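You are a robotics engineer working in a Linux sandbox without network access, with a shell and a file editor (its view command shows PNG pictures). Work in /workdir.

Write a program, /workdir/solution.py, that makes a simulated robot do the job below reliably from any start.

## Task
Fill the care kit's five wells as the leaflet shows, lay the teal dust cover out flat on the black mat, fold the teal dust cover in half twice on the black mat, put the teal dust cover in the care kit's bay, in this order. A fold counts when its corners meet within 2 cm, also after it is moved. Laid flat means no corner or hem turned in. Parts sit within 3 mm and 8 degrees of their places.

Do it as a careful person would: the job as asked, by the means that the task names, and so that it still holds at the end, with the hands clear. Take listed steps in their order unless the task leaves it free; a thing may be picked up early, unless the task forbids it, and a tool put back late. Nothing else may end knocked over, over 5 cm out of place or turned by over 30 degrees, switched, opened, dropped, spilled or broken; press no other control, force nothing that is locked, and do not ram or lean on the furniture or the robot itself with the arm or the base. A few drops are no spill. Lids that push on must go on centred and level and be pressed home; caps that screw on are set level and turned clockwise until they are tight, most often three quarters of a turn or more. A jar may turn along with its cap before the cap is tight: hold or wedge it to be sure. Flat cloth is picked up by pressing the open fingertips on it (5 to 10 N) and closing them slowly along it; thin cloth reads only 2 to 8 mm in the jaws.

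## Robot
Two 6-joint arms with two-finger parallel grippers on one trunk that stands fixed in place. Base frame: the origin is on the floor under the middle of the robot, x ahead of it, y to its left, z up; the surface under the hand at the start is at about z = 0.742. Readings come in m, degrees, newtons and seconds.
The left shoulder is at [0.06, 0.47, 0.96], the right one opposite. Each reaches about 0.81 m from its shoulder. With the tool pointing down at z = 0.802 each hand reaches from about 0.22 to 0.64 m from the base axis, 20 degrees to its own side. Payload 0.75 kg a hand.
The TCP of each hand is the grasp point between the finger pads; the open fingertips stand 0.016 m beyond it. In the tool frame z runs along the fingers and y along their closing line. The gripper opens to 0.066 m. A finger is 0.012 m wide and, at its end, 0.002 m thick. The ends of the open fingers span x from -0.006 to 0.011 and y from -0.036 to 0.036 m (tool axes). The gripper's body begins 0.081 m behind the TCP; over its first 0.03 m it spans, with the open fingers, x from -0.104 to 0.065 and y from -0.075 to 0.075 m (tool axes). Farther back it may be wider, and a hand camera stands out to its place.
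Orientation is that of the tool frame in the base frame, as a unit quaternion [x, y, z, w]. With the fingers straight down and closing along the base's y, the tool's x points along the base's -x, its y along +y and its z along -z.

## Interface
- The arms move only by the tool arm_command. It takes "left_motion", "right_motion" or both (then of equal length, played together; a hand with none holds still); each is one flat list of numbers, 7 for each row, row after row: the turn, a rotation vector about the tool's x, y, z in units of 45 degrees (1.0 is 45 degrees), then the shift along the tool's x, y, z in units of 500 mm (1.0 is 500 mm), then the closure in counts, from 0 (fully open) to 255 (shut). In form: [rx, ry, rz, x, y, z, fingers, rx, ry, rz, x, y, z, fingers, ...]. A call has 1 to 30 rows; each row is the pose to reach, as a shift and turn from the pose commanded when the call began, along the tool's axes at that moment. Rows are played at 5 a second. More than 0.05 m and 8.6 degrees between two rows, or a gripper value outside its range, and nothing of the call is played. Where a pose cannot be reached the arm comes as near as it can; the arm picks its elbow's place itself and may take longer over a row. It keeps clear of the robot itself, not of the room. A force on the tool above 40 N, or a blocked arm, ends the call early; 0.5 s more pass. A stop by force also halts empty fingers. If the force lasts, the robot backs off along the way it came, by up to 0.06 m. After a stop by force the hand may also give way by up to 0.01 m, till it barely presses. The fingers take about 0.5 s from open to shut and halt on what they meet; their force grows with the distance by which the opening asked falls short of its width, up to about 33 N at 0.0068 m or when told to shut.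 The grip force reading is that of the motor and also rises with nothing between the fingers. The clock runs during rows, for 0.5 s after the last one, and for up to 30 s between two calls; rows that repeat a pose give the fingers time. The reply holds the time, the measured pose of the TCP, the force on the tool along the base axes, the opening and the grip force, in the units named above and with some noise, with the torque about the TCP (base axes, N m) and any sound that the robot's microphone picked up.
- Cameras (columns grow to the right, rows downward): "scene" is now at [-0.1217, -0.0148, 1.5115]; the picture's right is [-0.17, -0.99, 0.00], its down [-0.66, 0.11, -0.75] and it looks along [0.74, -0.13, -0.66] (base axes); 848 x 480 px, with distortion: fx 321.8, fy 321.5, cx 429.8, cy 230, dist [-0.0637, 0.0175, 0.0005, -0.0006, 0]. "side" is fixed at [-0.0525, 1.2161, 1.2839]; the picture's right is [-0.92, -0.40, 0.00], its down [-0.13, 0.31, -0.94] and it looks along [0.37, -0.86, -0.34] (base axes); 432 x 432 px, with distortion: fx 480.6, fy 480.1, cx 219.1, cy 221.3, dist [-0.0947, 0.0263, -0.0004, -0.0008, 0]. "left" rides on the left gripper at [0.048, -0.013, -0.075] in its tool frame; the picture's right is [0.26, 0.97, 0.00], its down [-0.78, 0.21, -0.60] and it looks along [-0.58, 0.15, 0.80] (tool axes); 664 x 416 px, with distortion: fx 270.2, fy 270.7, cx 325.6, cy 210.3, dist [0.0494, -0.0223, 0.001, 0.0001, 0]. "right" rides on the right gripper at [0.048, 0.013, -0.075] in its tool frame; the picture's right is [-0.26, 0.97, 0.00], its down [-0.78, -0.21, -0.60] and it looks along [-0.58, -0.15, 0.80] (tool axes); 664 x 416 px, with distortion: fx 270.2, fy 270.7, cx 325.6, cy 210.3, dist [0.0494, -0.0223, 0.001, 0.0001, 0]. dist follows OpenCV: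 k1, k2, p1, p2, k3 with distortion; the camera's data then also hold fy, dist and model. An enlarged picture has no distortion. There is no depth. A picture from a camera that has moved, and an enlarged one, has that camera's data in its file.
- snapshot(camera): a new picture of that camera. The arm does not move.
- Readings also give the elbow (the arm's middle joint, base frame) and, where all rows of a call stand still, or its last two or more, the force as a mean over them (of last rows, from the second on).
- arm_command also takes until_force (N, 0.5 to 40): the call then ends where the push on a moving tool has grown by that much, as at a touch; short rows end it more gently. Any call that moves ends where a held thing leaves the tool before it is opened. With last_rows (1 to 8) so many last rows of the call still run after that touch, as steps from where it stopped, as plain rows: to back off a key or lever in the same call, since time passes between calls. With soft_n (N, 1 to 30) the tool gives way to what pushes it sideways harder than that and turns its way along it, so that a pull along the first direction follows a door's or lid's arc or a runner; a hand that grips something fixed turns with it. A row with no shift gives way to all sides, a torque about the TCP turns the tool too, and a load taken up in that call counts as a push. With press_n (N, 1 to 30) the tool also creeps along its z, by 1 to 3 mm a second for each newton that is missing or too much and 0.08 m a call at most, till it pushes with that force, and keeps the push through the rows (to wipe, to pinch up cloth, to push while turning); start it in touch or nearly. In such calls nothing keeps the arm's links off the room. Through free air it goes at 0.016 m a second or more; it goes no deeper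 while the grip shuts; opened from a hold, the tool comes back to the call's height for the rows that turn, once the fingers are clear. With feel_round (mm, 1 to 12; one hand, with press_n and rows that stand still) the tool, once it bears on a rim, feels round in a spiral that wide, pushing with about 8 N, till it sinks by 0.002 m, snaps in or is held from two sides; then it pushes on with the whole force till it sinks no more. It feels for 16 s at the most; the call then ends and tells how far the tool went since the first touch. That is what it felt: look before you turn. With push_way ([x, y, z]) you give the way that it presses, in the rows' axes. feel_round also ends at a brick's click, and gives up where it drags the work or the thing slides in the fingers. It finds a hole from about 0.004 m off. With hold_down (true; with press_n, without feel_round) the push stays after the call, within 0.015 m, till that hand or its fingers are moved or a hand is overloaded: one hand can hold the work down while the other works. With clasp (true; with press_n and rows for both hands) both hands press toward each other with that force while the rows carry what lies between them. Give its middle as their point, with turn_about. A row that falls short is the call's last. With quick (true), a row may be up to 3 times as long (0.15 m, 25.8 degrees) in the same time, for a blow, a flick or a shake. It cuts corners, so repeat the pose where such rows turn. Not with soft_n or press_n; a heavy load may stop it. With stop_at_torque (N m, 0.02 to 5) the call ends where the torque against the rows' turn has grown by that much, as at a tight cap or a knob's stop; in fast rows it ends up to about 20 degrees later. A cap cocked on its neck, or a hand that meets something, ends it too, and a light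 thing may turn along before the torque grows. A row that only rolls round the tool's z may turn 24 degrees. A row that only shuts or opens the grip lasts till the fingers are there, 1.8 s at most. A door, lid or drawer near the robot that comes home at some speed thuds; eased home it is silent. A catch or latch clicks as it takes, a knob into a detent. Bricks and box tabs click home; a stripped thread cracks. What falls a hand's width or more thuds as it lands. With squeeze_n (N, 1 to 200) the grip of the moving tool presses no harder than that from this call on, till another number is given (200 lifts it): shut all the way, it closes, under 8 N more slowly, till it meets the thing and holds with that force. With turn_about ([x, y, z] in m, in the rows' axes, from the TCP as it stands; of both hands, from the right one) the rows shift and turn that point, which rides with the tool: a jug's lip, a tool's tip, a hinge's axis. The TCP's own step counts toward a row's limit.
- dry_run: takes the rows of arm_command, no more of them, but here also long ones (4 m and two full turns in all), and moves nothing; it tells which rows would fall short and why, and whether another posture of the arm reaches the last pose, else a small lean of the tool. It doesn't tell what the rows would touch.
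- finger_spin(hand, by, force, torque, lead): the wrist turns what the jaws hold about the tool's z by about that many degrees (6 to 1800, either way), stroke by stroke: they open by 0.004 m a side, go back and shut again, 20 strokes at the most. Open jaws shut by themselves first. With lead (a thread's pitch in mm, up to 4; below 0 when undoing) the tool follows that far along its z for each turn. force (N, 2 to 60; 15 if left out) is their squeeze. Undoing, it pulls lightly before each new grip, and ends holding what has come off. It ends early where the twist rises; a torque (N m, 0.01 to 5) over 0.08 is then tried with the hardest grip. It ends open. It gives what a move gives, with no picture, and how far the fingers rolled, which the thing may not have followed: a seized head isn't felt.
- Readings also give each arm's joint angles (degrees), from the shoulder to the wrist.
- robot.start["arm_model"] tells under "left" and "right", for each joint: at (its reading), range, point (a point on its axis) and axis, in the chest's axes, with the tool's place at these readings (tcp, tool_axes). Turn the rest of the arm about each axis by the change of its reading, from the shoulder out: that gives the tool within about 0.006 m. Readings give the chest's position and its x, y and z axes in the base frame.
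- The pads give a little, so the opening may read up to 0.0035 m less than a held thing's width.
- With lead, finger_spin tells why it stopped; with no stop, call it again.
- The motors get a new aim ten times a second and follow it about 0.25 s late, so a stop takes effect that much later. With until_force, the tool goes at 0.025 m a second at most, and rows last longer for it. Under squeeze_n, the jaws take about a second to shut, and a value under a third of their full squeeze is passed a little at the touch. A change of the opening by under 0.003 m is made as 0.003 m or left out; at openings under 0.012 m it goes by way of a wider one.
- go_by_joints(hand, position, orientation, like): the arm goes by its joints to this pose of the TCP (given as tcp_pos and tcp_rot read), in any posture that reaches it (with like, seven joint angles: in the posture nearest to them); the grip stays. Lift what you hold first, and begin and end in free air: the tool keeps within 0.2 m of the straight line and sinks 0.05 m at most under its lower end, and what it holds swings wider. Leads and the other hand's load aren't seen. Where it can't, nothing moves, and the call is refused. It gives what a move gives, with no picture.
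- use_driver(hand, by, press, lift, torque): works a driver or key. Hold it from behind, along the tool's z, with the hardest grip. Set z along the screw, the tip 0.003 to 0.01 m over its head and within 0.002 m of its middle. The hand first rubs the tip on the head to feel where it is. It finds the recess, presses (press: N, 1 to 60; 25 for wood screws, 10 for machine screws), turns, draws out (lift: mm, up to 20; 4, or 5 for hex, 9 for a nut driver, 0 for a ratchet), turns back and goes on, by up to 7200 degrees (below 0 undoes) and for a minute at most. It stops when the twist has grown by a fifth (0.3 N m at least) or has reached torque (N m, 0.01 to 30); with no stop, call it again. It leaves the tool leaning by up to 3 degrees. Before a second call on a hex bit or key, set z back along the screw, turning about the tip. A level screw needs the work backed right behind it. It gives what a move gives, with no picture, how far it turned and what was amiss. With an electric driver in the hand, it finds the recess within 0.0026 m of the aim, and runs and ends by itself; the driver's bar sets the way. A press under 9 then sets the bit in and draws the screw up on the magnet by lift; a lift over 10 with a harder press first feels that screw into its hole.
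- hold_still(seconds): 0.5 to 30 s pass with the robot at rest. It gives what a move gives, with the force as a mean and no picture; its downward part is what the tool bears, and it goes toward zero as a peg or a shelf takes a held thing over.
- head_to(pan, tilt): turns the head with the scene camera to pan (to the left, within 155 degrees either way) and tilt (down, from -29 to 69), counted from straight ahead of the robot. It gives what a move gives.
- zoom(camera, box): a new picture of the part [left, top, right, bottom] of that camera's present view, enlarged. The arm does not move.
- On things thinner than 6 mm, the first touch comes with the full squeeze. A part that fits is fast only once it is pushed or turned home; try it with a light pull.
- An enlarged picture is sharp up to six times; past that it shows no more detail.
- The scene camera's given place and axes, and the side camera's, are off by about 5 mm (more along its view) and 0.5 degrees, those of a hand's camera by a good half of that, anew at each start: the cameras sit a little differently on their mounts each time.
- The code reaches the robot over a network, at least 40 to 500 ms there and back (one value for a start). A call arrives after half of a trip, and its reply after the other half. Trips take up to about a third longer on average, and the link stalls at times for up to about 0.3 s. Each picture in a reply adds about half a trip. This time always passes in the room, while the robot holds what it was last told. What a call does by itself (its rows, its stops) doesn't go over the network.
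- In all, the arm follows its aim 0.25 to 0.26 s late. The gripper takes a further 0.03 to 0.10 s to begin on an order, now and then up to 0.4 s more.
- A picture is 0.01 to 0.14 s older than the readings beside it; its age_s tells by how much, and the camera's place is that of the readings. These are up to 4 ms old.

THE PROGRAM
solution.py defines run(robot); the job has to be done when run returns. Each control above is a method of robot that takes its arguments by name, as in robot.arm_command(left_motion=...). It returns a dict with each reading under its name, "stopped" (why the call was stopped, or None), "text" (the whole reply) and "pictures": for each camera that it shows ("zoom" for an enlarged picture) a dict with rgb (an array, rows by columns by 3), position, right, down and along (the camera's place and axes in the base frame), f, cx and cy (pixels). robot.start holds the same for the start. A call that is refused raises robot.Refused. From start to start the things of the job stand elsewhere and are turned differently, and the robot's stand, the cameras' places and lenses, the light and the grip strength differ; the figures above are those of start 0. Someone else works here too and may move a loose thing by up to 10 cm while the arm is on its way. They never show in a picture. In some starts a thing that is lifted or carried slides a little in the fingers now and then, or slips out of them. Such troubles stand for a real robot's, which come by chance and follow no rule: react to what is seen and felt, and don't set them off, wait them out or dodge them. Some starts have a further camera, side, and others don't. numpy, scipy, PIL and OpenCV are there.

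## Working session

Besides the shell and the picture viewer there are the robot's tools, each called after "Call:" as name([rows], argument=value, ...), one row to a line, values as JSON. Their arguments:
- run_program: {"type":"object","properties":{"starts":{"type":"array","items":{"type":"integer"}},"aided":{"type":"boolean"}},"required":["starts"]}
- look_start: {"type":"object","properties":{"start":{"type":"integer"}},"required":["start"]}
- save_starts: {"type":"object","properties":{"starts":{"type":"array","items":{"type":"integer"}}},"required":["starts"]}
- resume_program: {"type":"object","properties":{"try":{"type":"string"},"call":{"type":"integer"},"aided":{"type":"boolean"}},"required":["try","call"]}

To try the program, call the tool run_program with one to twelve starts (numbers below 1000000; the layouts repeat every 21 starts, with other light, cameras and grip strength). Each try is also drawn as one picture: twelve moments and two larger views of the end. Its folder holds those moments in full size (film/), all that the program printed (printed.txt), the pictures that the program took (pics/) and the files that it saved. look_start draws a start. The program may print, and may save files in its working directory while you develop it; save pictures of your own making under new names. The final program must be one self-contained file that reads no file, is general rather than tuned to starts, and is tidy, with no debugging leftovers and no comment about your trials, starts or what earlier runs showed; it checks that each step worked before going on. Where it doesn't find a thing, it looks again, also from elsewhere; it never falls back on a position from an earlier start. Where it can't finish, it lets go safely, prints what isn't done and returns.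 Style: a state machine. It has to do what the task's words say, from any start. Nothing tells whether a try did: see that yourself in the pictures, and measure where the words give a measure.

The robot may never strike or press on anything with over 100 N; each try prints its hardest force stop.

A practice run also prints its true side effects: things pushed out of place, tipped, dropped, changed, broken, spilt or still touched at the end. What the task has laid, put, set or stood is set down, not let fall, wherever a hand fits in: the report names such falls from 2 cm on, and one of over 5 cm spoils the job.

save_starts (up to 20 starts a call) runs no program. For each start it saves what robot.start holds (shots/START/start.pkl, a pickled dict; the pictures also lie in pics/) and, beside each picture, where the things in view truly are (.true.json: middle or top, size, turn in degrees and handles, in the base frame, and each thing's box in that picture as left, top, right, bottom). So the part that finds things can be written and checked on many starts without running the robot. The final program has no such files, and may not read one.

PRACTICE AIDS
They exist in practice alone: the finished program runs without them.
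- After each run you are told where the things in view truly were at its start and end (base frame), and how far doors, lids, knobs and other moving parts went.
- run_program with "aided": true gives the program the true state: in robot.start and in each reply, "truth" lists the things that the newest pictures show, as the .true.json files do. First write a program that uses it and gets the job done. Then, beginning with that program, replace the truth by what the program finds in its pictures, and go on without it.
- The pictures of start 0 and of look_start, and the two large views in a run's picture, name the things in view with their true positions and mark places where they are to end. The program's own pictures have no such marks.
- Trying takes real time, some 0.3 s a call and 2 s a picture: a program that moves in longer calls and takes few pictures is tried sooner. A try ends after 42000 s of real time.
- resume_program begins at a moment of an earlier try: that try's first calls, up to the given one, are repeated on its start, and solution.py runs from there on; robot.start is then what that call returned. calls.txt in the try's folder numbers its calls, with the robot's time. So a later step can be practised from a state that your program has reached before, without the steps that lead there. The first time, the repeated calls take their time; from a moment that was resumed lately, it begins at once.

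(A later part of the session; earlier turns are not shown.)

```bash
cd /workdir/dev; cat p1_base.py p4_plan.py p7_moves.py
```

```text
"""Packs a care kit with two arms: five containers into their wells, then the dust cover, spread and folded, into the bay."""
import collections
import copy
import itertools
import math

import cv2
import numpy as np
from scipy import ndimage
from scipy.optimize import least_squares, minimize
from scipy.spatial.transform import Rotation

HANDS = ("left", "right")
SIDE = {"left": 1.0, "right": -1.0}
OTHER = {"left": "right", "right": "left"}
UP = np.array([0.0, 0.0, 1.0])

MAT_Z = 0.742
TABLE_Z = MAT_Z - 0.002
MAT_HALF = np.array([0.2, 0.25])
TABLE_EDGE = 0.23  # from the middle of the mat toward the robot
FULL_OPENING = 0.066
TIP = np.array([0.003, 0.0, 0.016])  # middle of the fingers' ends, in the tool frame
CAMERA_PLACE = np.array([0.048, 0.0, -0.075])


class Trouble(Exception):
    """A step did not work."""


# ---------------------------------------------------------------- geometry

def unit(v):
    v = np.asarray(v, float)
    return v / np.maximum(np.linalg.norm(v, axis=-1, keepdims=True), 1e-12)


def length(v):
    return np.linalg.norm(v, axis=-1)


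def rot(vector):
    return cv2.Rodrigues(np.asarray(vector, float))[0]


def rotvec(matrix):
    return Rotation.from_matrix(matrix).as_rotvec()


def cross(a, b):
    return a[..., [1, 2, 0]] * b[..., [2, 0, 1]] - a[..., [2, 0, 1]] * b[..., [1, 2, 0]]


def at(xy, z):
    """Points of the plane, set at height z."""
    xy = np.asarray(xy, float)[..., :2]
    return np.concatenate([xy, np.broadcast_to(np.asarray(z, float)[..., None], xy.shape[:-1] + (1,))], -1)


def heading(v):
    return math.degrees(math.atan2(v[1], v[0]))


def way(degrees):
    return np.array([math.cos(math.radians(degrees)), math.sin(math.radians(degrees))])


def wrap(degrees, period=360.0):
    return (degrees + period / 2) % period - period / 2


def normal_of(v):
    """The plane vector turned a quarter turn to the left."""
    v = np.asarray(v, float)
    return np.stack([-v[..., 1], v[..., 0]], -1)


def attitude(azimuth, tilt=0.0, bank=0.0):
    """Tool axes: fingers down, swung by tilt toward the azimuth and by bank to its left; jaws close across it."""
    a, t, b = np.radians([azimuth, tilt, bank])
    return rot([0, 0, a]) @ rot([b, 0, 0]) @ rot([0, -t, 0]) @ np.diag([-1.0, 1.0, -1.0])


class Camera:
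    """One picture, with its lens and pose."""

    def __init__(self, picture):
        self.rgb = picture["rgb"]
        self.pos = np.array(picture["position"], float)
        u, _, v = np.linalg.svd(np.array([picture["right"], picture["down"], picture["along"]], float).T)
        self.axes = u @ v
        self.focal = np.array([picture["f"], picture.get("fy", picture["f"])], float)
        self.centre = np.array([picture["cx"], picture["cy"]], float)
        self.lens = np.array(picture.get("dist", np.zeros(5)), float)
        self.size = np.array(self.rgb.shape[1::-1])

    def placed(self, axes, pos):
        other = copy.copy(self)
        other.axes, other.pos = axes, pos
        return other

    def _distort(self, x, y):
        k1, k2, p1, p2, k3 = self.lens
        r2 = np.minimum(x * x + y * y, 3.0)
        gain = 1 + r2 * (k1 + r2 * (k2 + r2 * k3))
        return x * gain + 2 * p1 * x * y + p2 * (r2 + 2 * x * x), y * gain + p1 * (r2 + 2 * y * y) + 2 * p2 * x * y

    def pixel(self, points):
        local = (np.asarray(points, float) - self.pos) @ self.axes
        depth = np.maximum(local[..., 2], 1e-3)
        return np.stack(self._distort(local[..., 0] / depth, local[..., 1] / depth), -1) * self.focal + self.centre

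    def local_ray(self, pixels):
        seen = (np.asarray(pixels, float) - self.centre) / self.focal
        x, y = seen[..., 0], seen[..., 1]
        for _ in range(6):
            dx, dy = self._distort(x, y)
            x, y = x + seen[..., 0] - dx, y + seen[..., 1] - dy
        return unit(np.stack([x, y, np.ones_like(x)], -1))

    def ray(self, pixels):
        return self.local_ray(pixels) @ self.axes.T

    def ground(self, pixels, z):
        ray = self.ray(pixels)
        return self.pos + ray * ((z - self.pos[2]) / ray[..., 2])[..., None]

    def shows(self, points, margin=0.0):
        pixels = self.pixel(points)
        ahead = (np.asarray(points) - self.pos) @ self.axes[:, 2] > 0.02
        return ahead & (pixels >= margin).all(-1) & (pixels <= self.size - 1 - margin).all(-1)

    def light(self):
        """The picture in linear light."""
        return (self.rgb.astype(np.float32) / 255) ** 2.2


def sample(image, pixels, outside=np.nan, order=1):
    return ndimage.map_coordinates(image, [pixels[..., 1], pixels[..., 0]], order=order, cval=outside, output=float)


class Grid:
    """A raster over the table: rows run along x, columns along y."""

    def __init__(self, low, high, cell):
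        self.low, self.cell = np.asarray(low, float), cell
        self.shape = tuple(np.ceil((np.asarray(high) - self.low) / cell).astype(int))
        self.xy = self.place(np.stack(np.indices(self.shape), -1))

    def place(self, index):
        return self.low + np.asarray(index, float) * self.cell

    def index(self, xy):
        return (np.asarray(xy, float)[..., :2] - self.low) / self.cell

    def read(self, image, xy, outside=0.0, order=0):
        return sample(image, np.atleast_2d(self.index(xy))[..., ::-1], outside, order)

    def view(self, camera, z, image=None):
        """The camera's picture (or an image of its size), laid onto the plane at height z."""
        pixels = camera.pixel(at(self.xy, z)).astype(np.float32)
        return cv2.remap(camera.rgb if image is None else image, pixels[..., 0], pixels[..., 1], cv2.INTER_LINEAR)

    def fill(self, polygon):
        mask = np.zeros(self.shape, np.uint8)
        cv2.fillPoly(mask, [np.round(self.index(polygon)[:, ::-1] * 16).astype(np.int32)], 1, shift=4)
        return mask > 0


# ---------------------------------------------------------------- keeping clear of things

def box_points(low, high, step=0.025):
    """Points on the faces of a box."""
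    axes = [np.linspace(a, b, max(2, round((b - a) / step) + 1)) for a, b in zip(low, high)]
    points = np.stack(np.meshgrid(*axes), -1).reshape(-1, 3)
    return points[(np.isclose(points, low) | np.isclose(points, high)).any(1)]


HAND_BOXES = np.array([[[-0.104, -0.075, -0.13], [0.065, 0.075, -0.081]],  # gripper body
                       [[0.034, -0.028, -0.09], [0.063, 0.028, -0.06]],  # hand camera
                       [[-0.04, -0.04, -0.24], [0.04, 0.04, -0.13]]])  # wrist
BODY_POINTS = np.vstack([box_points(*box) for box in HAND_BOXES])


def finger_points(opening):
    depth = np.array([0.0, 0.008, 0.018, 0.03, 0.045, 0.06, 0.08])
    return np.vstack([np.c_[TIP[0] + sx * (0.006 + 0.2 * depth),
                            sy * (opening / 2 + outer * (0.003 + 0.4 * depth)), TIP[2] - depth]
                      for sx in (-1, 0, 1) for sy in (-1, 1) for outer in (0, 1)])


class Block:
    """Something that stands on the table: a rounded rectangle in plan, up to a height."""

    def __init__(self, centre, top, radius=0.0, half=(0.0, 0.0), turn=0.0):
        self.centre, self.top, self.radius, self.half = np.array(centre[:2], float), top, radius, np.array(half, float)
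        self.axes = np.array([way(turn), way(turn + 90)])

    def aside(self, xy):
        """Distance in plan."""
        return length(np.maximum(abs((xy[..., :2] - self.centre) @ self.axes.T) - self.half, 0)) - self.radius

    def gap(self, points):
        aside, above = self.aside(points), points[..., 2] - self.top
        return np.hypot(np.maximum(aside, 0), np.maximum(above, 0)) + np.minimum(np.maximum(aside, above), 0)


class Heap(Block):
    """Crumpled cloth, within its silhouette."""

    def __init__(self, outline):
        super().__init__(outline.centre, MAT_Z + 0.075)
        self.outline = outline

    def aside(self, xy):
        return np.maximum(-self.outline.inside(xy), length(xy[..., :2] - self.centre) - 0.25)


def least_gap(blocks, points):
    return min((float(block.gap(points).min()) for block in blocks), default=1.0)


def hand_gap(pose, opening, blocks):
    """The least distance from the hand to the blocks, and from all of it but the fingers to the mat."""
    body = pose[0] + BODY_POINTS @ pose[1].T
    fingers = pose[0] + finger_points(opening) @ pose[1].T
    return min(body[:, 2].min() - MAT_Z, least_gap(blocks, np.vstack([body, fingers])))


def forearm_gap(arm, q, blocks):
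    points = arm.true_chain(q)[2]
    line = np.linspace(points[2], points[4], 8)
    return min(line[:, 2].min() - MAT_Z, least_gap(blocks, line)) - 0.045


def between_hands(first, second, opening=0.03):
    """The least distance between two hands."""
    if length(first[0] - second[0]) > 0.55:
        return 0.1
    gaps = []
    for one, two in ((first, second), (second, first)):
        local = (one[0] + np.vstack([BODY_POINTS, finger_points(opening)]) @ one[1].T - two[0]) @ two[1]
        for low, high in HAND_BOXES:
            gaps.append(length(np.maximum(np.maximum(low - local, local - high), 0)).min())
    return min(min(gaps), length(first[0] - second[0]) - opening - 0.02)


def leaned(arm, tip, axes, stretch=0.575):
    """The pose with the fingers' ends at tip, its axes swung away from the shoulder just enough to reach there."""
    pivot = at(-normal_of(way(arm.bearing(tip))), 0.0)
    poses = [tip_pose(tip, rot(pivot * math.radians(swing)) @ axes) for swing in range(0, 112, 2)]
    stretches = np.array([arm.stretch(*pose) for pose in poses])
    return poses[int(np.argmax(stretches <= max(stretch, stretches.min())))]


def lifted(arm, pose, z):
    """The pose, raised to at least this height of the fingers' ends."""
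    tip = pose[0] + pose[1] @ TIP
    return leaned(arm, at(tip, z), pose[1], max(0.585, arm.stretch(*pose))) if tip[2] < z else pose


def route(rig, goals, blocks, floors, load=None):
    """Postures that take hands up, across at the lowest clear one of these heights, and down to their goal poses.

    load holds the points, in the tool's frame, of what a hand carries.
    """
    best = None
    for floor in floors:
        try:
            rise = rig.trace({name: [lifted(rig[name], rig[name].pose, floor)] for name in goals}, 0.2, 38)
            above = {name: rig[name].posture(*lifted(rig[name], goal, floor)) for name, goal in goals.items()}
            if any(q is None for q in above.values()):
                continue
            descent = rig.trace({name: [goal] for name, goal in goals.items()}, 0.18, 38, above)
        except Trouble:
            continue
        rows = 1 + int(max(np.max(abs(above[name] - rise[name][-1]) / np.radians([4.5, 5, 7, 8, 8, 8])) for name in goals))
        across = {name: np.linspace(rise[name][-1], above[name], rows + 1) for name in goals}
        gap = 1.0
        for k in range(rows + 1):
            poses = {name: rig[name].true_chain(across[name][k] if name in goals else rig[name].q)[:2] for name in HANDS}
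            gap = min([gap, between_hands(*poses.values())] + [hand_gap(poses[name], 0.05, blocks) for name in goals])
            for name in goals if load is not None else ():
                points = poses[name][0] + load @ poses[name][1].T
                gap = min(gap, least_gap(blocks, points), points[:, 2].min() - MAT_Z)
        if best is None or gap > best[0]:
            best = gap, {name: rise[name][:-1] + list(across[name]) + descent[name][1:] for name in goals}
        if gap > 0.018:
            break
    if best is None or best[0] < 0.005:
        raise Trouble("there is no clear way for the hand")
    return best[1]


def travel(rig, goals, blocks, opening=None, floor=0.9):
    """Takes empty hands up, across and down to their goal poses."""
    for _ in range(3):
        for name in goals:
            arm = rig[name]
            if arm.adrift:
                tip = at(arm.tip, max(arm.tip[2], floor))
                rig.move({name: [leaned(arm, tip, arm.pose[1])]})
                rig.jump(name, arm.q)
        postures = route(rig, goals, blocks, (floor, floor + 0.07, floor + 0.15))
        if rig.follow(postures, opening):
            return rig.arrive(postures)
    raise Trouble(f"the hand was stopped on its way: {rig.stopped}")

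# ---------------------------------------------------------------- handling the containers

SQUEEZE = 24.0

# the hand, how high on the item and how deep it grips, its axes there and at the goal, the goal, and whether that is a well
Move = collections.namedtuple("Move", "name height depth take put goal packs")


def swing_onto(start, end):
    """The shortest turn that takes one direction onto another."""
    normal = cross(start, end)
    return rot(unit(normal) * math.atan2(length(normal), start @ end))


def stands(place):
    return place.axis[2] > 0.8


def grip_pose(place, axes, height, depth):
    """The pose in which the fingers reach so deep past the item's axis, at this height on it."""
    return tip_pose(place.foot + height * place.axis + depth * axes[:, 2], axes)


def best_grip(arm, place, tilt, height, depth, opening, blocks):
    """The best axes for a hand that is tilted so far against the item's axis: (cost, axes) or None."""
    options, frame = [], swing_onto(UP, place.axis)
    for azimuth in heading(place.axis) + np.arange(0, 360, 15):
        axes = frame @ attitude(azimuth, tilt)
        pose = grip_pose(place, axes, height, depth)
        swing, stretch = wrap(azimuth_of(axes) - arm.bearing(pose[0])), arm.stretch(*pose)
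        if axes[2, 2] < -0.55 and abs(axes[2, 1]) < 0.2 and abs(swing) < 140 and 0.24 < stretch < 0.583:
            gap = hand_gap(pose, opening, blocks)
            if gap > 0.003:
                view = least_gap(blocks, np.linspace(place.foot, pose[0] + axes @ CAMERA_PLACE + 0.03 * UP, 12))
                cost = (8 * (1 + axes[2, 2]) + (swing / 90) ** 2 + 60 * max(stretch - 0.565, 0)
                        + 200 * max(0.016 - gap, 0) + 150 * np.clip(0.012 - view, 0, 0.02))
                options.append((cost, axes, pose))
    for cost, axes, pose in sorted(options, key=lambda option: option[0]):
        q = arm.posture(*pose)
        if q is not None and abs(q[5]) < 2.6 and q[4] > 0.3 and forearm_gap(arm, q, blocks) > 0.01:
            return cost, axes
    return None


def clear_opening(item, packs=False):
    return min(2 * item.radius + (0.009 if packs else 0.022), FULL_OPENING)


def plan_move(arms, item, place, goal, blocks, packs=False):
    """The best way for one of these arms to take the item from its place to the goal; or None."""
    if stands(place):
        tilts, height, depth = range(0, 30 if packs else 50, 10), item.grip, 0.007
    else:
        tilts = (-45, 45, -36, 36, -54, 54) if stands(goal) else (-90, 90, -70, 70, -55, 55)
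        height, depth = item.height / 2, min(item.radius - 0.004, 0.01)
    moves = []
    for arm, tilt in itertools.product(arms, tilts):
        take = best_grip(arm, place, tilt, height, depth, clear_opening(item), blocks)
        put = take and best_grip(arm, goal, tilt, height, depth, clear_opening(item, packs), blocks)
        if put:
            moves.append((take[0] + put[0], Move(arm.name, height, depth, take[1], put[1], goal, packs)))
    return min(moves, key=lambda move: move[0])[1] if moves else None


def grips(arm, item):
    return abs(arm.opening - 2 * item.radius + 0.001) < 0.006


class Load:
    """An item in a hand: its place in the tool's frame, and how its near side looks from the hand camera."""

    def __init__(self, arm, item, place, camera):
        self.arm, self.item = arm, item
        pos, axes = arm.pose
        self.foot, self.axis = (place.foot - pos) @ axes * [1, 0, 1], unit(place.axis @ axes * [1, 0, 1])
        self.facing = unit(cross(cross(self.axis, CAMERA_PLACE - self.foot), self.axis))
        self.marks = self.markings(camera, self.foot, self.axis, self.facing)

    @property
    def place(self):
        pos, axes = self.arm.pose
        return Place(pos + axes @ self.foot, axes @ self.axis)

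    @property
    def points(self):
        return hull_points(self.item, Place(self.foot, self.axis))

    def held(self):
        return grips(self.arm, self.item)

    def pose_for(self, place, axes):
        """The tool's pose, with axes near these, that brings the item to this place."""
        axes = swing_onto(axes @ self.axis, place.axis) @ axes
        return place.foot - axes @ self.foot, axes

    def markings(self, camera, feet, axis, facing):
        """The changes of shade along lines up the item's near side, for each of these places of its foot."""
        pos, axes = self.arm.pose
        angles = np.radians(np.linspace(-50, 50, 15))[:, None, None]
        lines = (self.item.radius * (np.cos(angles) * facing + np.sin(angles) * cross(axis, facing))
                 + np.outer(np.arange(0.003, self.item.rings[-1][0] + 0.004, 0.001), axis))
        shades = sample(np.log(camera.rgb.min(2) + 20.0), camera.pixel(pos + (feet[..., None, None, :] + lines) @ axes.T), 0.0)
        changes = np.tanh(8 * ndimage.gaussian_filter1d(shades, 1.0, order=1, mode="nearest"))
        return unit(changes.reshape(*feet.shape[:-1], -1))

    def review(self, camera):
        """Finds out from the hand's picture how the item has slid in the fingers; True if it has swung in them."""
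        options, slides, pivot = [], np.arange(-0.024, 0.0241, 0.0005), TIP - [0.0, 0.0, 0.007]
        for swing in (degrees for degrees in range(-45, 46) if not 0 < abs(degrees) < 5):
            turn = rot([0.0, math.radians(swing), 0.0])
            feet = pivot + (self.foot - pivot + np.outer(slides, self.axis)) @ turn.T
            match = self.markings(camera, feet, turn @ self.axis, turn @ self.facing) @ self.marks - 3 * abs(slides)
            options.append((match.max() - 0.12 * bool(swing), feet[match.argmax()], turn, swing))
        match, foot, turn, swing = max(options, key=lambda option: option[0])
        hook("review", self, match, foot, swing)
        if match > 0.4:
            self.foot, self.axis, self.facing = foot, turn @ self.axis, turn @ self.facing
        return match > 0.4 and swing != 0
```

```bash
cd /workdir/dev; cat p7_pinch.py p6_cloth.py
```

```text
# ---------------------------------------------------------------- handling the cloth

STIFFNESS = np.array([340.0, 340.0, 340.0, 100.0, 100.0, 100.0])  # N m a radian, for each joint
PRESS = 7.0
LAYER = 0.002


class Slip(Trouble):
    """What a hand held has left it."""


class Pinch:
    """Where and how a hand pinches cloth.

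    layers counts the cloth under the finger on the tool's -y and +y side; still is the side (-1 or 1) whose
    finger stays put while the other sweeps, or 0 if both move.
    """

    def __init__(self, point, azimuth, tilt, opening, layers, still=0, cost=0.0):
        self.point, self.azimuth, self.tilt, self.opening = np.array(point[:2], float), azimuth, tilt, opening
        self.layers, self.still, self.cost = layers, still, cost
        self.base = MAT_Z

    def pose(self, rise=0.0, opening=None):
        """The tool's pose once the jaws have closed to this opening."""
        opening = max(self.opening if opening is None else opening, 2 * LAYER * max(*self.layers, 1))
        low, high = (max(LAYER * count - 0.001, 0.0006) for count in self.layers)
        bank = float(np.clip((high - low) / opening, -0.12, 0.12))
        centre = self.point + self.still * way(self.azimuth + 90) * (self.opening - opening) / 2
        level = (low + high) / 2 + self.still * (high - low - bank * opening) / 2
        level += 0.005 * abs(math.sin(math.radians(self.tilt)))
        return tip_pose(at(centre, self.base + level + rise), attitude(self.azimuth, self.tilt, math.degrees(bank)))

    def shut(self):
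        """Where the fingers meet."""
        return self.point + self.still * way(self.azimuth + 90) * self.opening / 2


def azimuth_of(axes):
    return heading(axes[:, 1]) - 90


def upright(arm, tip, azimuth):
    """The pose with the fingers' ends at tip, as upright as the reach and as near the azimuth as the wrist allows."""
    bearing = arm.bearing(tip)
    return leaned(arm, np.asarray(tip, float), attitude(bearing + np.clip(wrap(azimuth - bearing), -120, 120)))


def pinch_options(arm, point, jaw_way, opening, layers, still, blocks, cost=0.0):
    """The ways, best first, in which the arm can pinch with jaws that close along jaw_way."""
    options = []
    for flip in (1, -1):
        azimuth = jaw_way - 90 * flip
        swing = wrap(azimuth - arm.bearing(point))
        for tilt in (-40, -34, -28, -20, -10, 0, 10, 20, 28, 34, 40) if abs(swing) < 165 else ():
            plan = Pinch(point, azimuth, tilt, opening, layers[::flip], still * flip)
            stretch = [arm.stretch(*plan.pose(0.0, width)) for width in (opening, 0.0)]
            plan.cost = cost + (tilt / 25) ** 2 + (swing / 80) ** 2 + max(0, max(stretch) - 0.57) * 80
            if min(stretch) > 0.24 and max(stretch) < 0.588:
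                options.append(plan)
    for plan in sorted(options, key=lambda plan: plan.cost):
        if hand_gap(plan.pose(), opening, blocks) > 0.005:
            q = arm.posture(*plan.pose())
            if q is not None and abs(q[5]) < 2.88 and q[4] > 0.3 and forearm_gap(arm, q, blocks) > 0.01:
                yield plan


def plan_pinch(arm, outline, spot, jaw_way, blocks, weight, facing):
    """The best way for this arm to pinch the cloth at the spot, with jaws closing about along jaw_way; or None.

    If facing is a point, the hand's azimuth has to be toward it.
    """
    plans = []
    for off in sorted(range(-60, 61, 10), key=abs):
        cost = weight * (off / 20) ** 2
        if all(cost < plan.cost for plan in plans):
            point, opening = outline.bite(spot, jaw_way + off, 0.056)
            layers = (outline.inside(point + np.outer([-1, 1], way(jaw_way + off)) * opening / 2) > 0).astype(int)
            options = pinch_options(arm, point, jaw_way + off, opening, layers, layers[1] - layers[0], blocks, cost)
            plans += itertools.islice((plan for plan in options
                                       if facing is None or way(plan.azimuth) @ unit(facing[:2] - spot) > -0.1), 1)
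    return min(plans, key=lambda plan: plan.cost, default=None)


def plan_tip_pinch(arm, outline, tip, blocks, facing=None):
    """A pinch astride a pointed tip, or across the edge of a blunt one."""
    pointed = tip.angle < 118
    spot = tip.point + tip.inward * (0.022 if tip.angle < 85 else 0.016)
    return plan_pinch(arm, outline, spot, heading(tip.inward) + 90 * pointed, blocks, 1.0 if pointed else 0.3, facing)


def holds(arm):
    return arm.grip > 250 and arm.opening > 0.0003


def pressed(rig, postures, openings, forces):
    """Rows that follow the postures while the jaws change and the fingertips press down with these forces."""
    tracks = {}
    for name, track in postures.items():
        tracks[name] = rig.aims(name, track, openings.get(name))
        for row, q, force in zip(tracks[name], track[1:], np.linspace(*forces, len(track))[1:]):
            pos, _, points, ways = rig[name].chain(q)
            row[:6] -= force * Arm.jacobian(pos, points, ways)[2] / STIFFNESS
    return tracks


def touch_down(rig, poses, force):
    """Lowers the fingertips to these poses and presses; returns the postures at which they touch."""
    descent = rig.trace({name: [pose] for name, pose in poses.items()}, 0.035, 36)
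    tracks = pressed(rig, descent, {}, (0.0, 0.0))
    for name, track in tracks.items():
        pos, _, points, ways = rig[name].chain(descent[name][-1])
        track.append(track[-1] - np.r_[force * Arm.jacobian(pos, points, ways)[2] / STIFFNESS, 0])
    rig.send(tracks)
    return {name: track[-1] for name, track in descent.items()}


def dab(rig, spots, blocks=None, layers=1):
    """Presses cloth flat at these spots with shut fingers; without blocks, the hands go straight there."""
    def poses(rise):
        return {name: upright(rig[name], at(spot, MAT_Z + rise), rig[name].bearing(spot)) for name, spot in spots.items()}

    above = {name: [pose] for name, pose in poses(0.04).items()}
    if blocks is None:
        rig.move(above, opening=0.0)
    else:
        travel(rig, poses(0.04), blocks, 0.0)
    touch_down(rig, poses(0.001 + layers * LAYER), 5.0)
    rig.move(above, 0.08)


def pinch(rig, plans, blocks):
    """Presses the open fingertips down, closes them slowly and lifts a little; returns the hands that hold cloth."""
    travel(rig, {name: plan.pose(0.035) for name, plan in plans.items()}, blocks,
           {name: plan.opening for name, plan in plans.items()})
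    return pinch_here(rig, plans)


def pinch_here(rig, plans):
    hook("hover", rig, plans)
    postures = {name: [q] for name, q in touch_down(rig, {name: plan.pose() for name, plan in plans.items()}, PRESS).items()}
    hook("down", rig, plans)
    for share in np.linspace(1, 0, 17)[1:]:
        for name, plan in plans.items():
            q = rig[name].solve(*plan.pose(0.0, share * plan.opening), postures[name][-1])
            postures[name].append(postures[name][-1] if q is None else q)
    tracks = pressed(rig, postures, dict.fromkeys(plans, 0.0), (PRESS, 0.7 * PRESS))
    while tracks and not rig.send(tracks):
        done = max(int(min(np.interp(-rig[name].opening, [-plan.opening, 0], [0, 16]) for name, plan in plans.items())),
                   20 - len(next(iter(tracks.values()))))
        tracks = {name: track[done - 16:] for name, track in tracks.items()} if done < 16 else None
    hook("shut", rig, plans)
    rig.jaws(plans, 0.0)
    for _ in range(3):
        if rig.move({name: [plan.pose(0.035, 0.0)] for name, plan in plans.items()}, speed=0.05, opening=0.0):
            break
    hook("lift", rig, plans)
    return [name for name in plans if holds(rig[name])]


def carry_along(rig, postures, holders=None):
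    """Moves hands, of which these or all hold something, and goes on after a stop as long as they still hold it."""
    for _ in range(4):
        arrived = rig.follow(postures)
        if not all(holds(rig[name]) for name in holders or postures):
            raise Slip("the load slipped out of the fingers")
        if arrived:
            return
        done = int(np.argmin(sum(length(np.array(track) - rig[name].q) for name, track in postures.items())))
        postures = {name: [rig[name].q] + track[min(done + 1, len(track) - 1):] for name, track in postures.items()}
    raise Trouble(f"the hand keeps being stopped: {rig.stopped}")


def carry(rig, paths, speed=0.13):
    carry_along(rig, rig.trace(paths, speed, 36))


def held_path(rig, pinches, steps):
    """Poses that carry what these pinches hold, taut and as one piece, through steps of (place, rise, turn)."""
    poses = {name: plan.pose(0.0, 0.0) for name, plan in pinches.items()}
    tips = {name: pos + axes @ TIP for name, (pos, axes) in poses.items()}
    middle, paths = np.mean(list(tips.values()), 0), {}
    for name, (_, axes) in poses.items():
        offset = tips[name] - middle + 0.0013 * unit(tips[name] - middle)
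        turns = [rot(UP * math.radians(turn)) for *_, turn in steps]
        paths[name] = [leaned(rig[name], at(place, middle[2] + rise) + turn @ offset, turn @ axes, 0.585)
                       for (place, rise, _), turn in zip(steps, turns)]
    return paths


def let_go(rig, aways, opening=0.03):
    """Opens the jaws, each toward the given direction while its other finger stays put, and lifts them clear."""
    starts = {}
    for name, away in aways.items():
        axes = rig[name].pose[1]
        shift = axes[:, 1] * float(np.clip(3 * (at(away, 0.0) @ axes[:, 1]), -1, 1)) * opening / 2
        starts[name] = rig[name].tip + at(shift, max(shift[2], 0.0) + 0.001), axes
    rig.move({name: [leaned(rig[name], tip, axes, 0.588)] for name, (tip, axes) in starts.items()}, 0.02, opening=opening)
    rig.move({name: [leaned(rig[name], tip + at(aways[name] * out, up), axes, 0.588) for out, up in ((0.004, 0.025), (0.01, 0.06))]
              for name, (tip, axes) in starts.items()}, speed=0.08, opening=opening)


def flat_axes(side, direction, dip, roll=0.0):
    """Tool axes for a flat grip from the left or the right: one finger above the other, pointing down by dip."""
    return attitude(side * direction, 90 - dip) @ rot([0, 0, -side * math.radians(90 + roll)])


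def flat_pose(tip, axes, opening):
    """The pose that puts the end of the lower finger at tip."""
    return tip_pose(tip + axes[:, 1] * np.sign(axes[2, 1]) * opening / 2, axes)


def draw_out(rig, names, opening=0.018):
    """Opens leaning jaws above their lower fingers, and draws them back from the cloth."""
    paths = {}
    for name in names:
        tip, axes = rig[name].tip, rig[name].pose[1]
        tip = tip + axes[:, 1] * np.clip(3 * axes[2, 1], -1, 1) * opening / 2
        paths[name] = [leaned(rig[name], tip - back * axes[:, 2], axes, 0.588) for back in (0.0, 0.07)]
    rig.move({name: path[:1] for name, path in paths.items()}, 0.02, opening=opening)
    rig.move({name: path[1:] for name, path in paths.items()}, 0.06)


def pointing_in(arm, tip, dip, roll):
    """The pose at tip in which the fingers point across to the other side, as far as the reach allows."""
    for direction in range(-90, -44, 2):
        axes = flat_axes(SIDE[arm.name], direction, dip, roll)
        if arm.stretch(*tip_pose(tip, axes)) < 0.58:
            break
    return leaned(arm, np.asarray(tip), axes, 0.582)

# ---------------------------------------------------------------- seeing the cloth

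CLOTH = np.array([0.30, 0.44])  # along x and y, once it is laid out
STRIP, PACKET = CLOTH / [2, 1], CLOTH / 2
HEM_SPAN, DIAGONAL_SPAN = 0.422, 0.485  # between two pinches, when the cloth is taut
CLOTH_Z = MAT_Z + 0.0012

Tip = collections.namedtuple("Tip", "point inward angle clutter")


def teal(camera):
    """Mask of the cloth's colour."""
    red, green, blue = cv2.split(cv2.GaussianBlur(camera.rgb.astype(np.float32), (0, 0), 0.8))
    cyan = np.minimum(green, blue)
    return (cyan - red > 0.24 * cyan + 4) & (abs(green - blue) < 0.55 * (np.maximum(green, blue) - red))


def dark_lines(camera, mask):
    """The thin shadows that hems and folds throw on the cloth below them, from 0 to 1."""
    value = cv2.GaussianBlur(np.log(camera.rgb[..., 1:].astype(np.float32).mean(2) + 3), (0, 0), 1.0)
    xx, yy, xy = (cv2.Sobel(value, -1, dx, dy, ksize=3) / 4 for dx, dy in ((2, 0), (0, 2), (1, 1)))
    ridge = (xx + yy) / 2 + np.hypot((xx - yy) / 2, xy)
    within = cv2.erode(mask.astype(np.uint8), np.ones((5, 5), np.uint8)) > 0
    grain = max(float(np.median(ridge[within])), 0.002) if within.any() else 1.0
    return cv2.dilate(np.clip(ridge / (3 * grain) - 1, 0, 1) * within, np.ones((3, 3), np.uint8))


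class Outline:
    """The cloth's silhouette and the lines within it, laid onto the mat's plane."""

    def __init__(self, camera, contour, z):
        self.cut_off = bool(((contour < 2) | (contour > camera.size - 3)).any())
        points = camera.ground(ndimage.gaussian_filter1d(contour, 1.0, axis=0, mode="wrap"), z)[:, :2]
        if cv2.contourArea(points.astype(np.float32), True) < 0:
            points = points[::-1]
        closed = np.vstack([points, points[:1]])
        run = np.r_[0, np.cumsum(length(np.diff(closed, axis=0)))]
        marks = np.arange(0, run[-1], 0.001)
        self.points = np.c_[np.interp(marks, run, closed[:, 0]), np.interp(marks, run, closed[:, 1])]
        self.area = cv2.contourArea(points.astype(np.float32))
        self.grid = Grid(points.min(0) - 0.06, points.max(0) + 0.06, 0.001)
        self.mask = self.grid.fill(points)
        self.centre = self.grid.xy[self.mask].mean(0)
        self.depth = self.grid.cell * (ndimage.distance_transform_edt(self.mask) - ndimage.distance_transform_edt(~self.mask))
        seen = cv2.fillPoly(np.zeros(camera.rgb.shape[:2], np.uint8), [contour.astype(np.int32)], 1)
        self.lines = self.grid.view(camera, z, dark_lines(camera, seen))
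        self.tips = self.find_tips()

    def inside(self, xy):
        """How far inside the silhouette these points lie; below zero outside."""
        return self.grid.read(self.depth, xy, -0.06, 1)

    def find_tips(self):
        """The places where the silhouette comes to a point."""
        def opening_angle(reach):
            ahead, behind = (np.roll(self.points, k, 0) - self.points for k in (-reach, reach))
            angle = np.arctan2((normal_of(ahead) * behind).sum(1), (ahead * behind).sum(1)) % (2 * np.pi)
            return np.degrees(angle), unit(unit(ahead) + unit(behind))

        wide, inward = opening_angle(25)
        angle = 0.6 * wide + 0.4 * opening_angle(8)[0]
        tips = []
        for i in np.flatnonzero((angle == ndimage.minimum_filter1d(angle, 51, mode="wrap")) & (angle < 150)):
            near = self.mask & (length(self.grid.xy - self.points[i]) < 0.035)
            tips.append(Tip(self.points[i], inward[i], angle[i], float(self.lines[near].mean()) if near.any() else 1.0))
        return tips

    def hem_between(self, start, end):
        """The likeliest hem from one point to another: the share of it that shows, and its length."""
        along, offsets = np.linspace(start, end, int(length(end - start) / 0.004)), np.arange(-0.06, 0.0601, 0.002)
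        step = length(along[1] - along[0])
        places = along[:, None] + offsets[:, None] * normal_of(unit(end - start))
        shows = np.maximum(self.grid.read(self.lines, places, 0.0, 1), abs(self.inside(places)) < 0.003)
        moves = np.arange(-2, 3)
        detour = 2 * (np.hypot(1, moves * 0.002 / step) - 1)
        cost, origins = abs(offsets) * 1000, []
        for row in shows[1:]:
            options = np.array([np.roll(np.r_[cost, [1e3] * 2], move)[:-2] for move in moves]) + detour[:, None]
            origins.append(moves[options.argmin(0)])
            cost = options.min(0) + 1 - row
        path = [int(np.argmin(cost + abs(offsets) * 1000))]
        for origin in reversed(origins):
            path.append(path[-1] - origin[path[-1]])
        path = np.array(path[::-1])
        rise = np.diff(ndimage.gaussian_filter1d(offsets[path], 2, mode="nearest"))
        return float(shows[np.arange(len(path)), path].mean()), float(np.hypot(step, rise).sum())

    def long_hems(self):
        """Pairs of tips that look like the ends of a long hem, as (doubt, left tip, right tip), best first."""
        found = []
        for one, two in itertools.combinations([tip for tip in self.tips if tip.angle < 135], 2):
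            if CLOTH[1] - 0.09 < length(one.point - two.point) < CLOTH[1] + 0.025:
                share, span = self.hem_between(one.point, two.point)
                ends = sum(2 * tip.clutter + max(0.0, tip.angle - 100) / 100 for tip in (one, two))
                far_side = (one.point[0] + two.point[0]) / 2 > self.centre[0] + 0.02
                doubt = 4 * (1 - share) + 20 * max(0.0, abs(span - CLOTH[1] + 0.005) - 0.01) + ends + 0.3 * far_side
                found.append((doubt, *sorted((one, two), key=lambda tip: -tip.point[1])))
        return sorted(found, key=lambda hem: hem[0])

    def box(self):
        """Corners of the tightest rectangle: near left, far left, far right, near right."""
        corners = cv2.boxPoints(cv2.minAreaRect(self.points.astype(np.float32))).astype(float)
        return corners[[np.argmax(corners @ way(direction)) for direction in (135, 45, -45, -135)]]

    def rectangle(self):
        """Middle of the tightest rectangle, the direction of its long sides, and its width and length."""
        middle, sides, turn = cv2.minAreaRect(self.points.astype(np.float32))
        return np.array(middle), way(turn if sides[0] > sides[1] else turn + 90), np.sort(sides)

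    def edge(self, point, direction):
        """Where the silhouette ends along the direction, near this point."""
        steps = np.arange(-0.05, 0.05, 0.0005)
        within = steps[self.inside(point + steps[:, None] * direction) > 0]
        if not len(within):
            raise Trouble("the dust cover does not lie as it should")
        return point + direction * within.max()

    def corners(self):
        """The silhouette's outermost points toward the corners of its box."""
        box = self.box()
        outward = unit(box - np.roll(box, 1, 0)) + unit(box - np.roll(box, -1, 0))
        return self.points[np.argmax(self.points @ outward.T, 0)]

    def hem_corners(self):
        """The corners as the hems near them point to them; a curled tip does not mislead here."""
        box = self.box()
        ways = np.stack([unit(box - np.roll(box, turn, 0)) for turn in (1, -1)], 1)
        return np.array([sum(out * (self.edge(corner - 0.055 * other, out) @ out) for out, other in (pair, pair[::-1]))
                         for corner, pair in zip(self.corners(), ways)])

    def outer_corner(self, near, along, out):
        """Where the outermost of the stacked hems meet, near this point; along and out are their outward ways."""
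        end = self.edge(near - 0.04 * out, along) @ along
        flank = self.points[(abs(self.points @ along - end + 0.012) < 0.02) & (abs((self.points - near) @ out) < 0.06)]
        if not len(flank):
            raise Trouble("the dust cover does not lie as it should")
        return along * end + out * (flank @ out).max()

    def tip_at(self, point):
        near = self.grid.xy[self.mask & (length(self.grid.xy - point) < 0.035)]
        return Tip(point, unit(near.mean(0) - point), 360 * len(near) * self.grid.cell ** 2 / (math.pi * 0.035 ** 2), 0.0)

    def bite(self, spot, jaw_way, widest):
        """Middle and opening of jaws that close through the spot: astride the cloth, or else across its nearer edge."""
        steps, direction = np.arange(-0.06, 0.0601, 0.001), way(jaw_way)
        lines = spot + steps[:, None, None] * direction + np.array([[-0.006], [0.0], [0.006]]) * normal_of(direction)
        free = (self.inside(lines) < 0).all(1)
        low, high = max(steps[free & (steps < 0)], default=-0.06), min(steps[free & (steps > 0)], default=0.06)
        if high - low < 0.052:
            return spot + direction * (low + high) / 2, min(high - low + 0.018, 0.064)
        edge, sign = (low, 1) if -low < high else (high, -1)
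        return spot + direction * (edge + sign * (widest / 2 - 0.007)), widest


def find_cloth(camera, z=CLOTH_Z):
    mask = cv2.morphologyEx(teal(camera).astype(np.uint8), cv2.MORPH_OPEN, np.ones((2, 2), np.uint8))
    mask = cv2.morphologyEx(mask, cv2.MORPH_CLOSE, np.ones((3, 3), np.uint8))
    contours = [c[:, 0].astype(float) for c in cv2.findContours(mask, cv2.RETR_EXTERNAL, cv2.CHAIN_APPROX_NONE)[0]
                if len(c) > 20]
    contours = [c for c in contours if (camera.ray(c)[:, 2] < -0.2).all() and camera.ground(c, z)[:, 0].min() < 0.8]
    if not contours:
        return None
    outline = Outline(camera, max(contours, key=lambda c: cv2.contourArea(c.astype(np.float32))), z)
    return outline if outline.area > 0.003 else None
```

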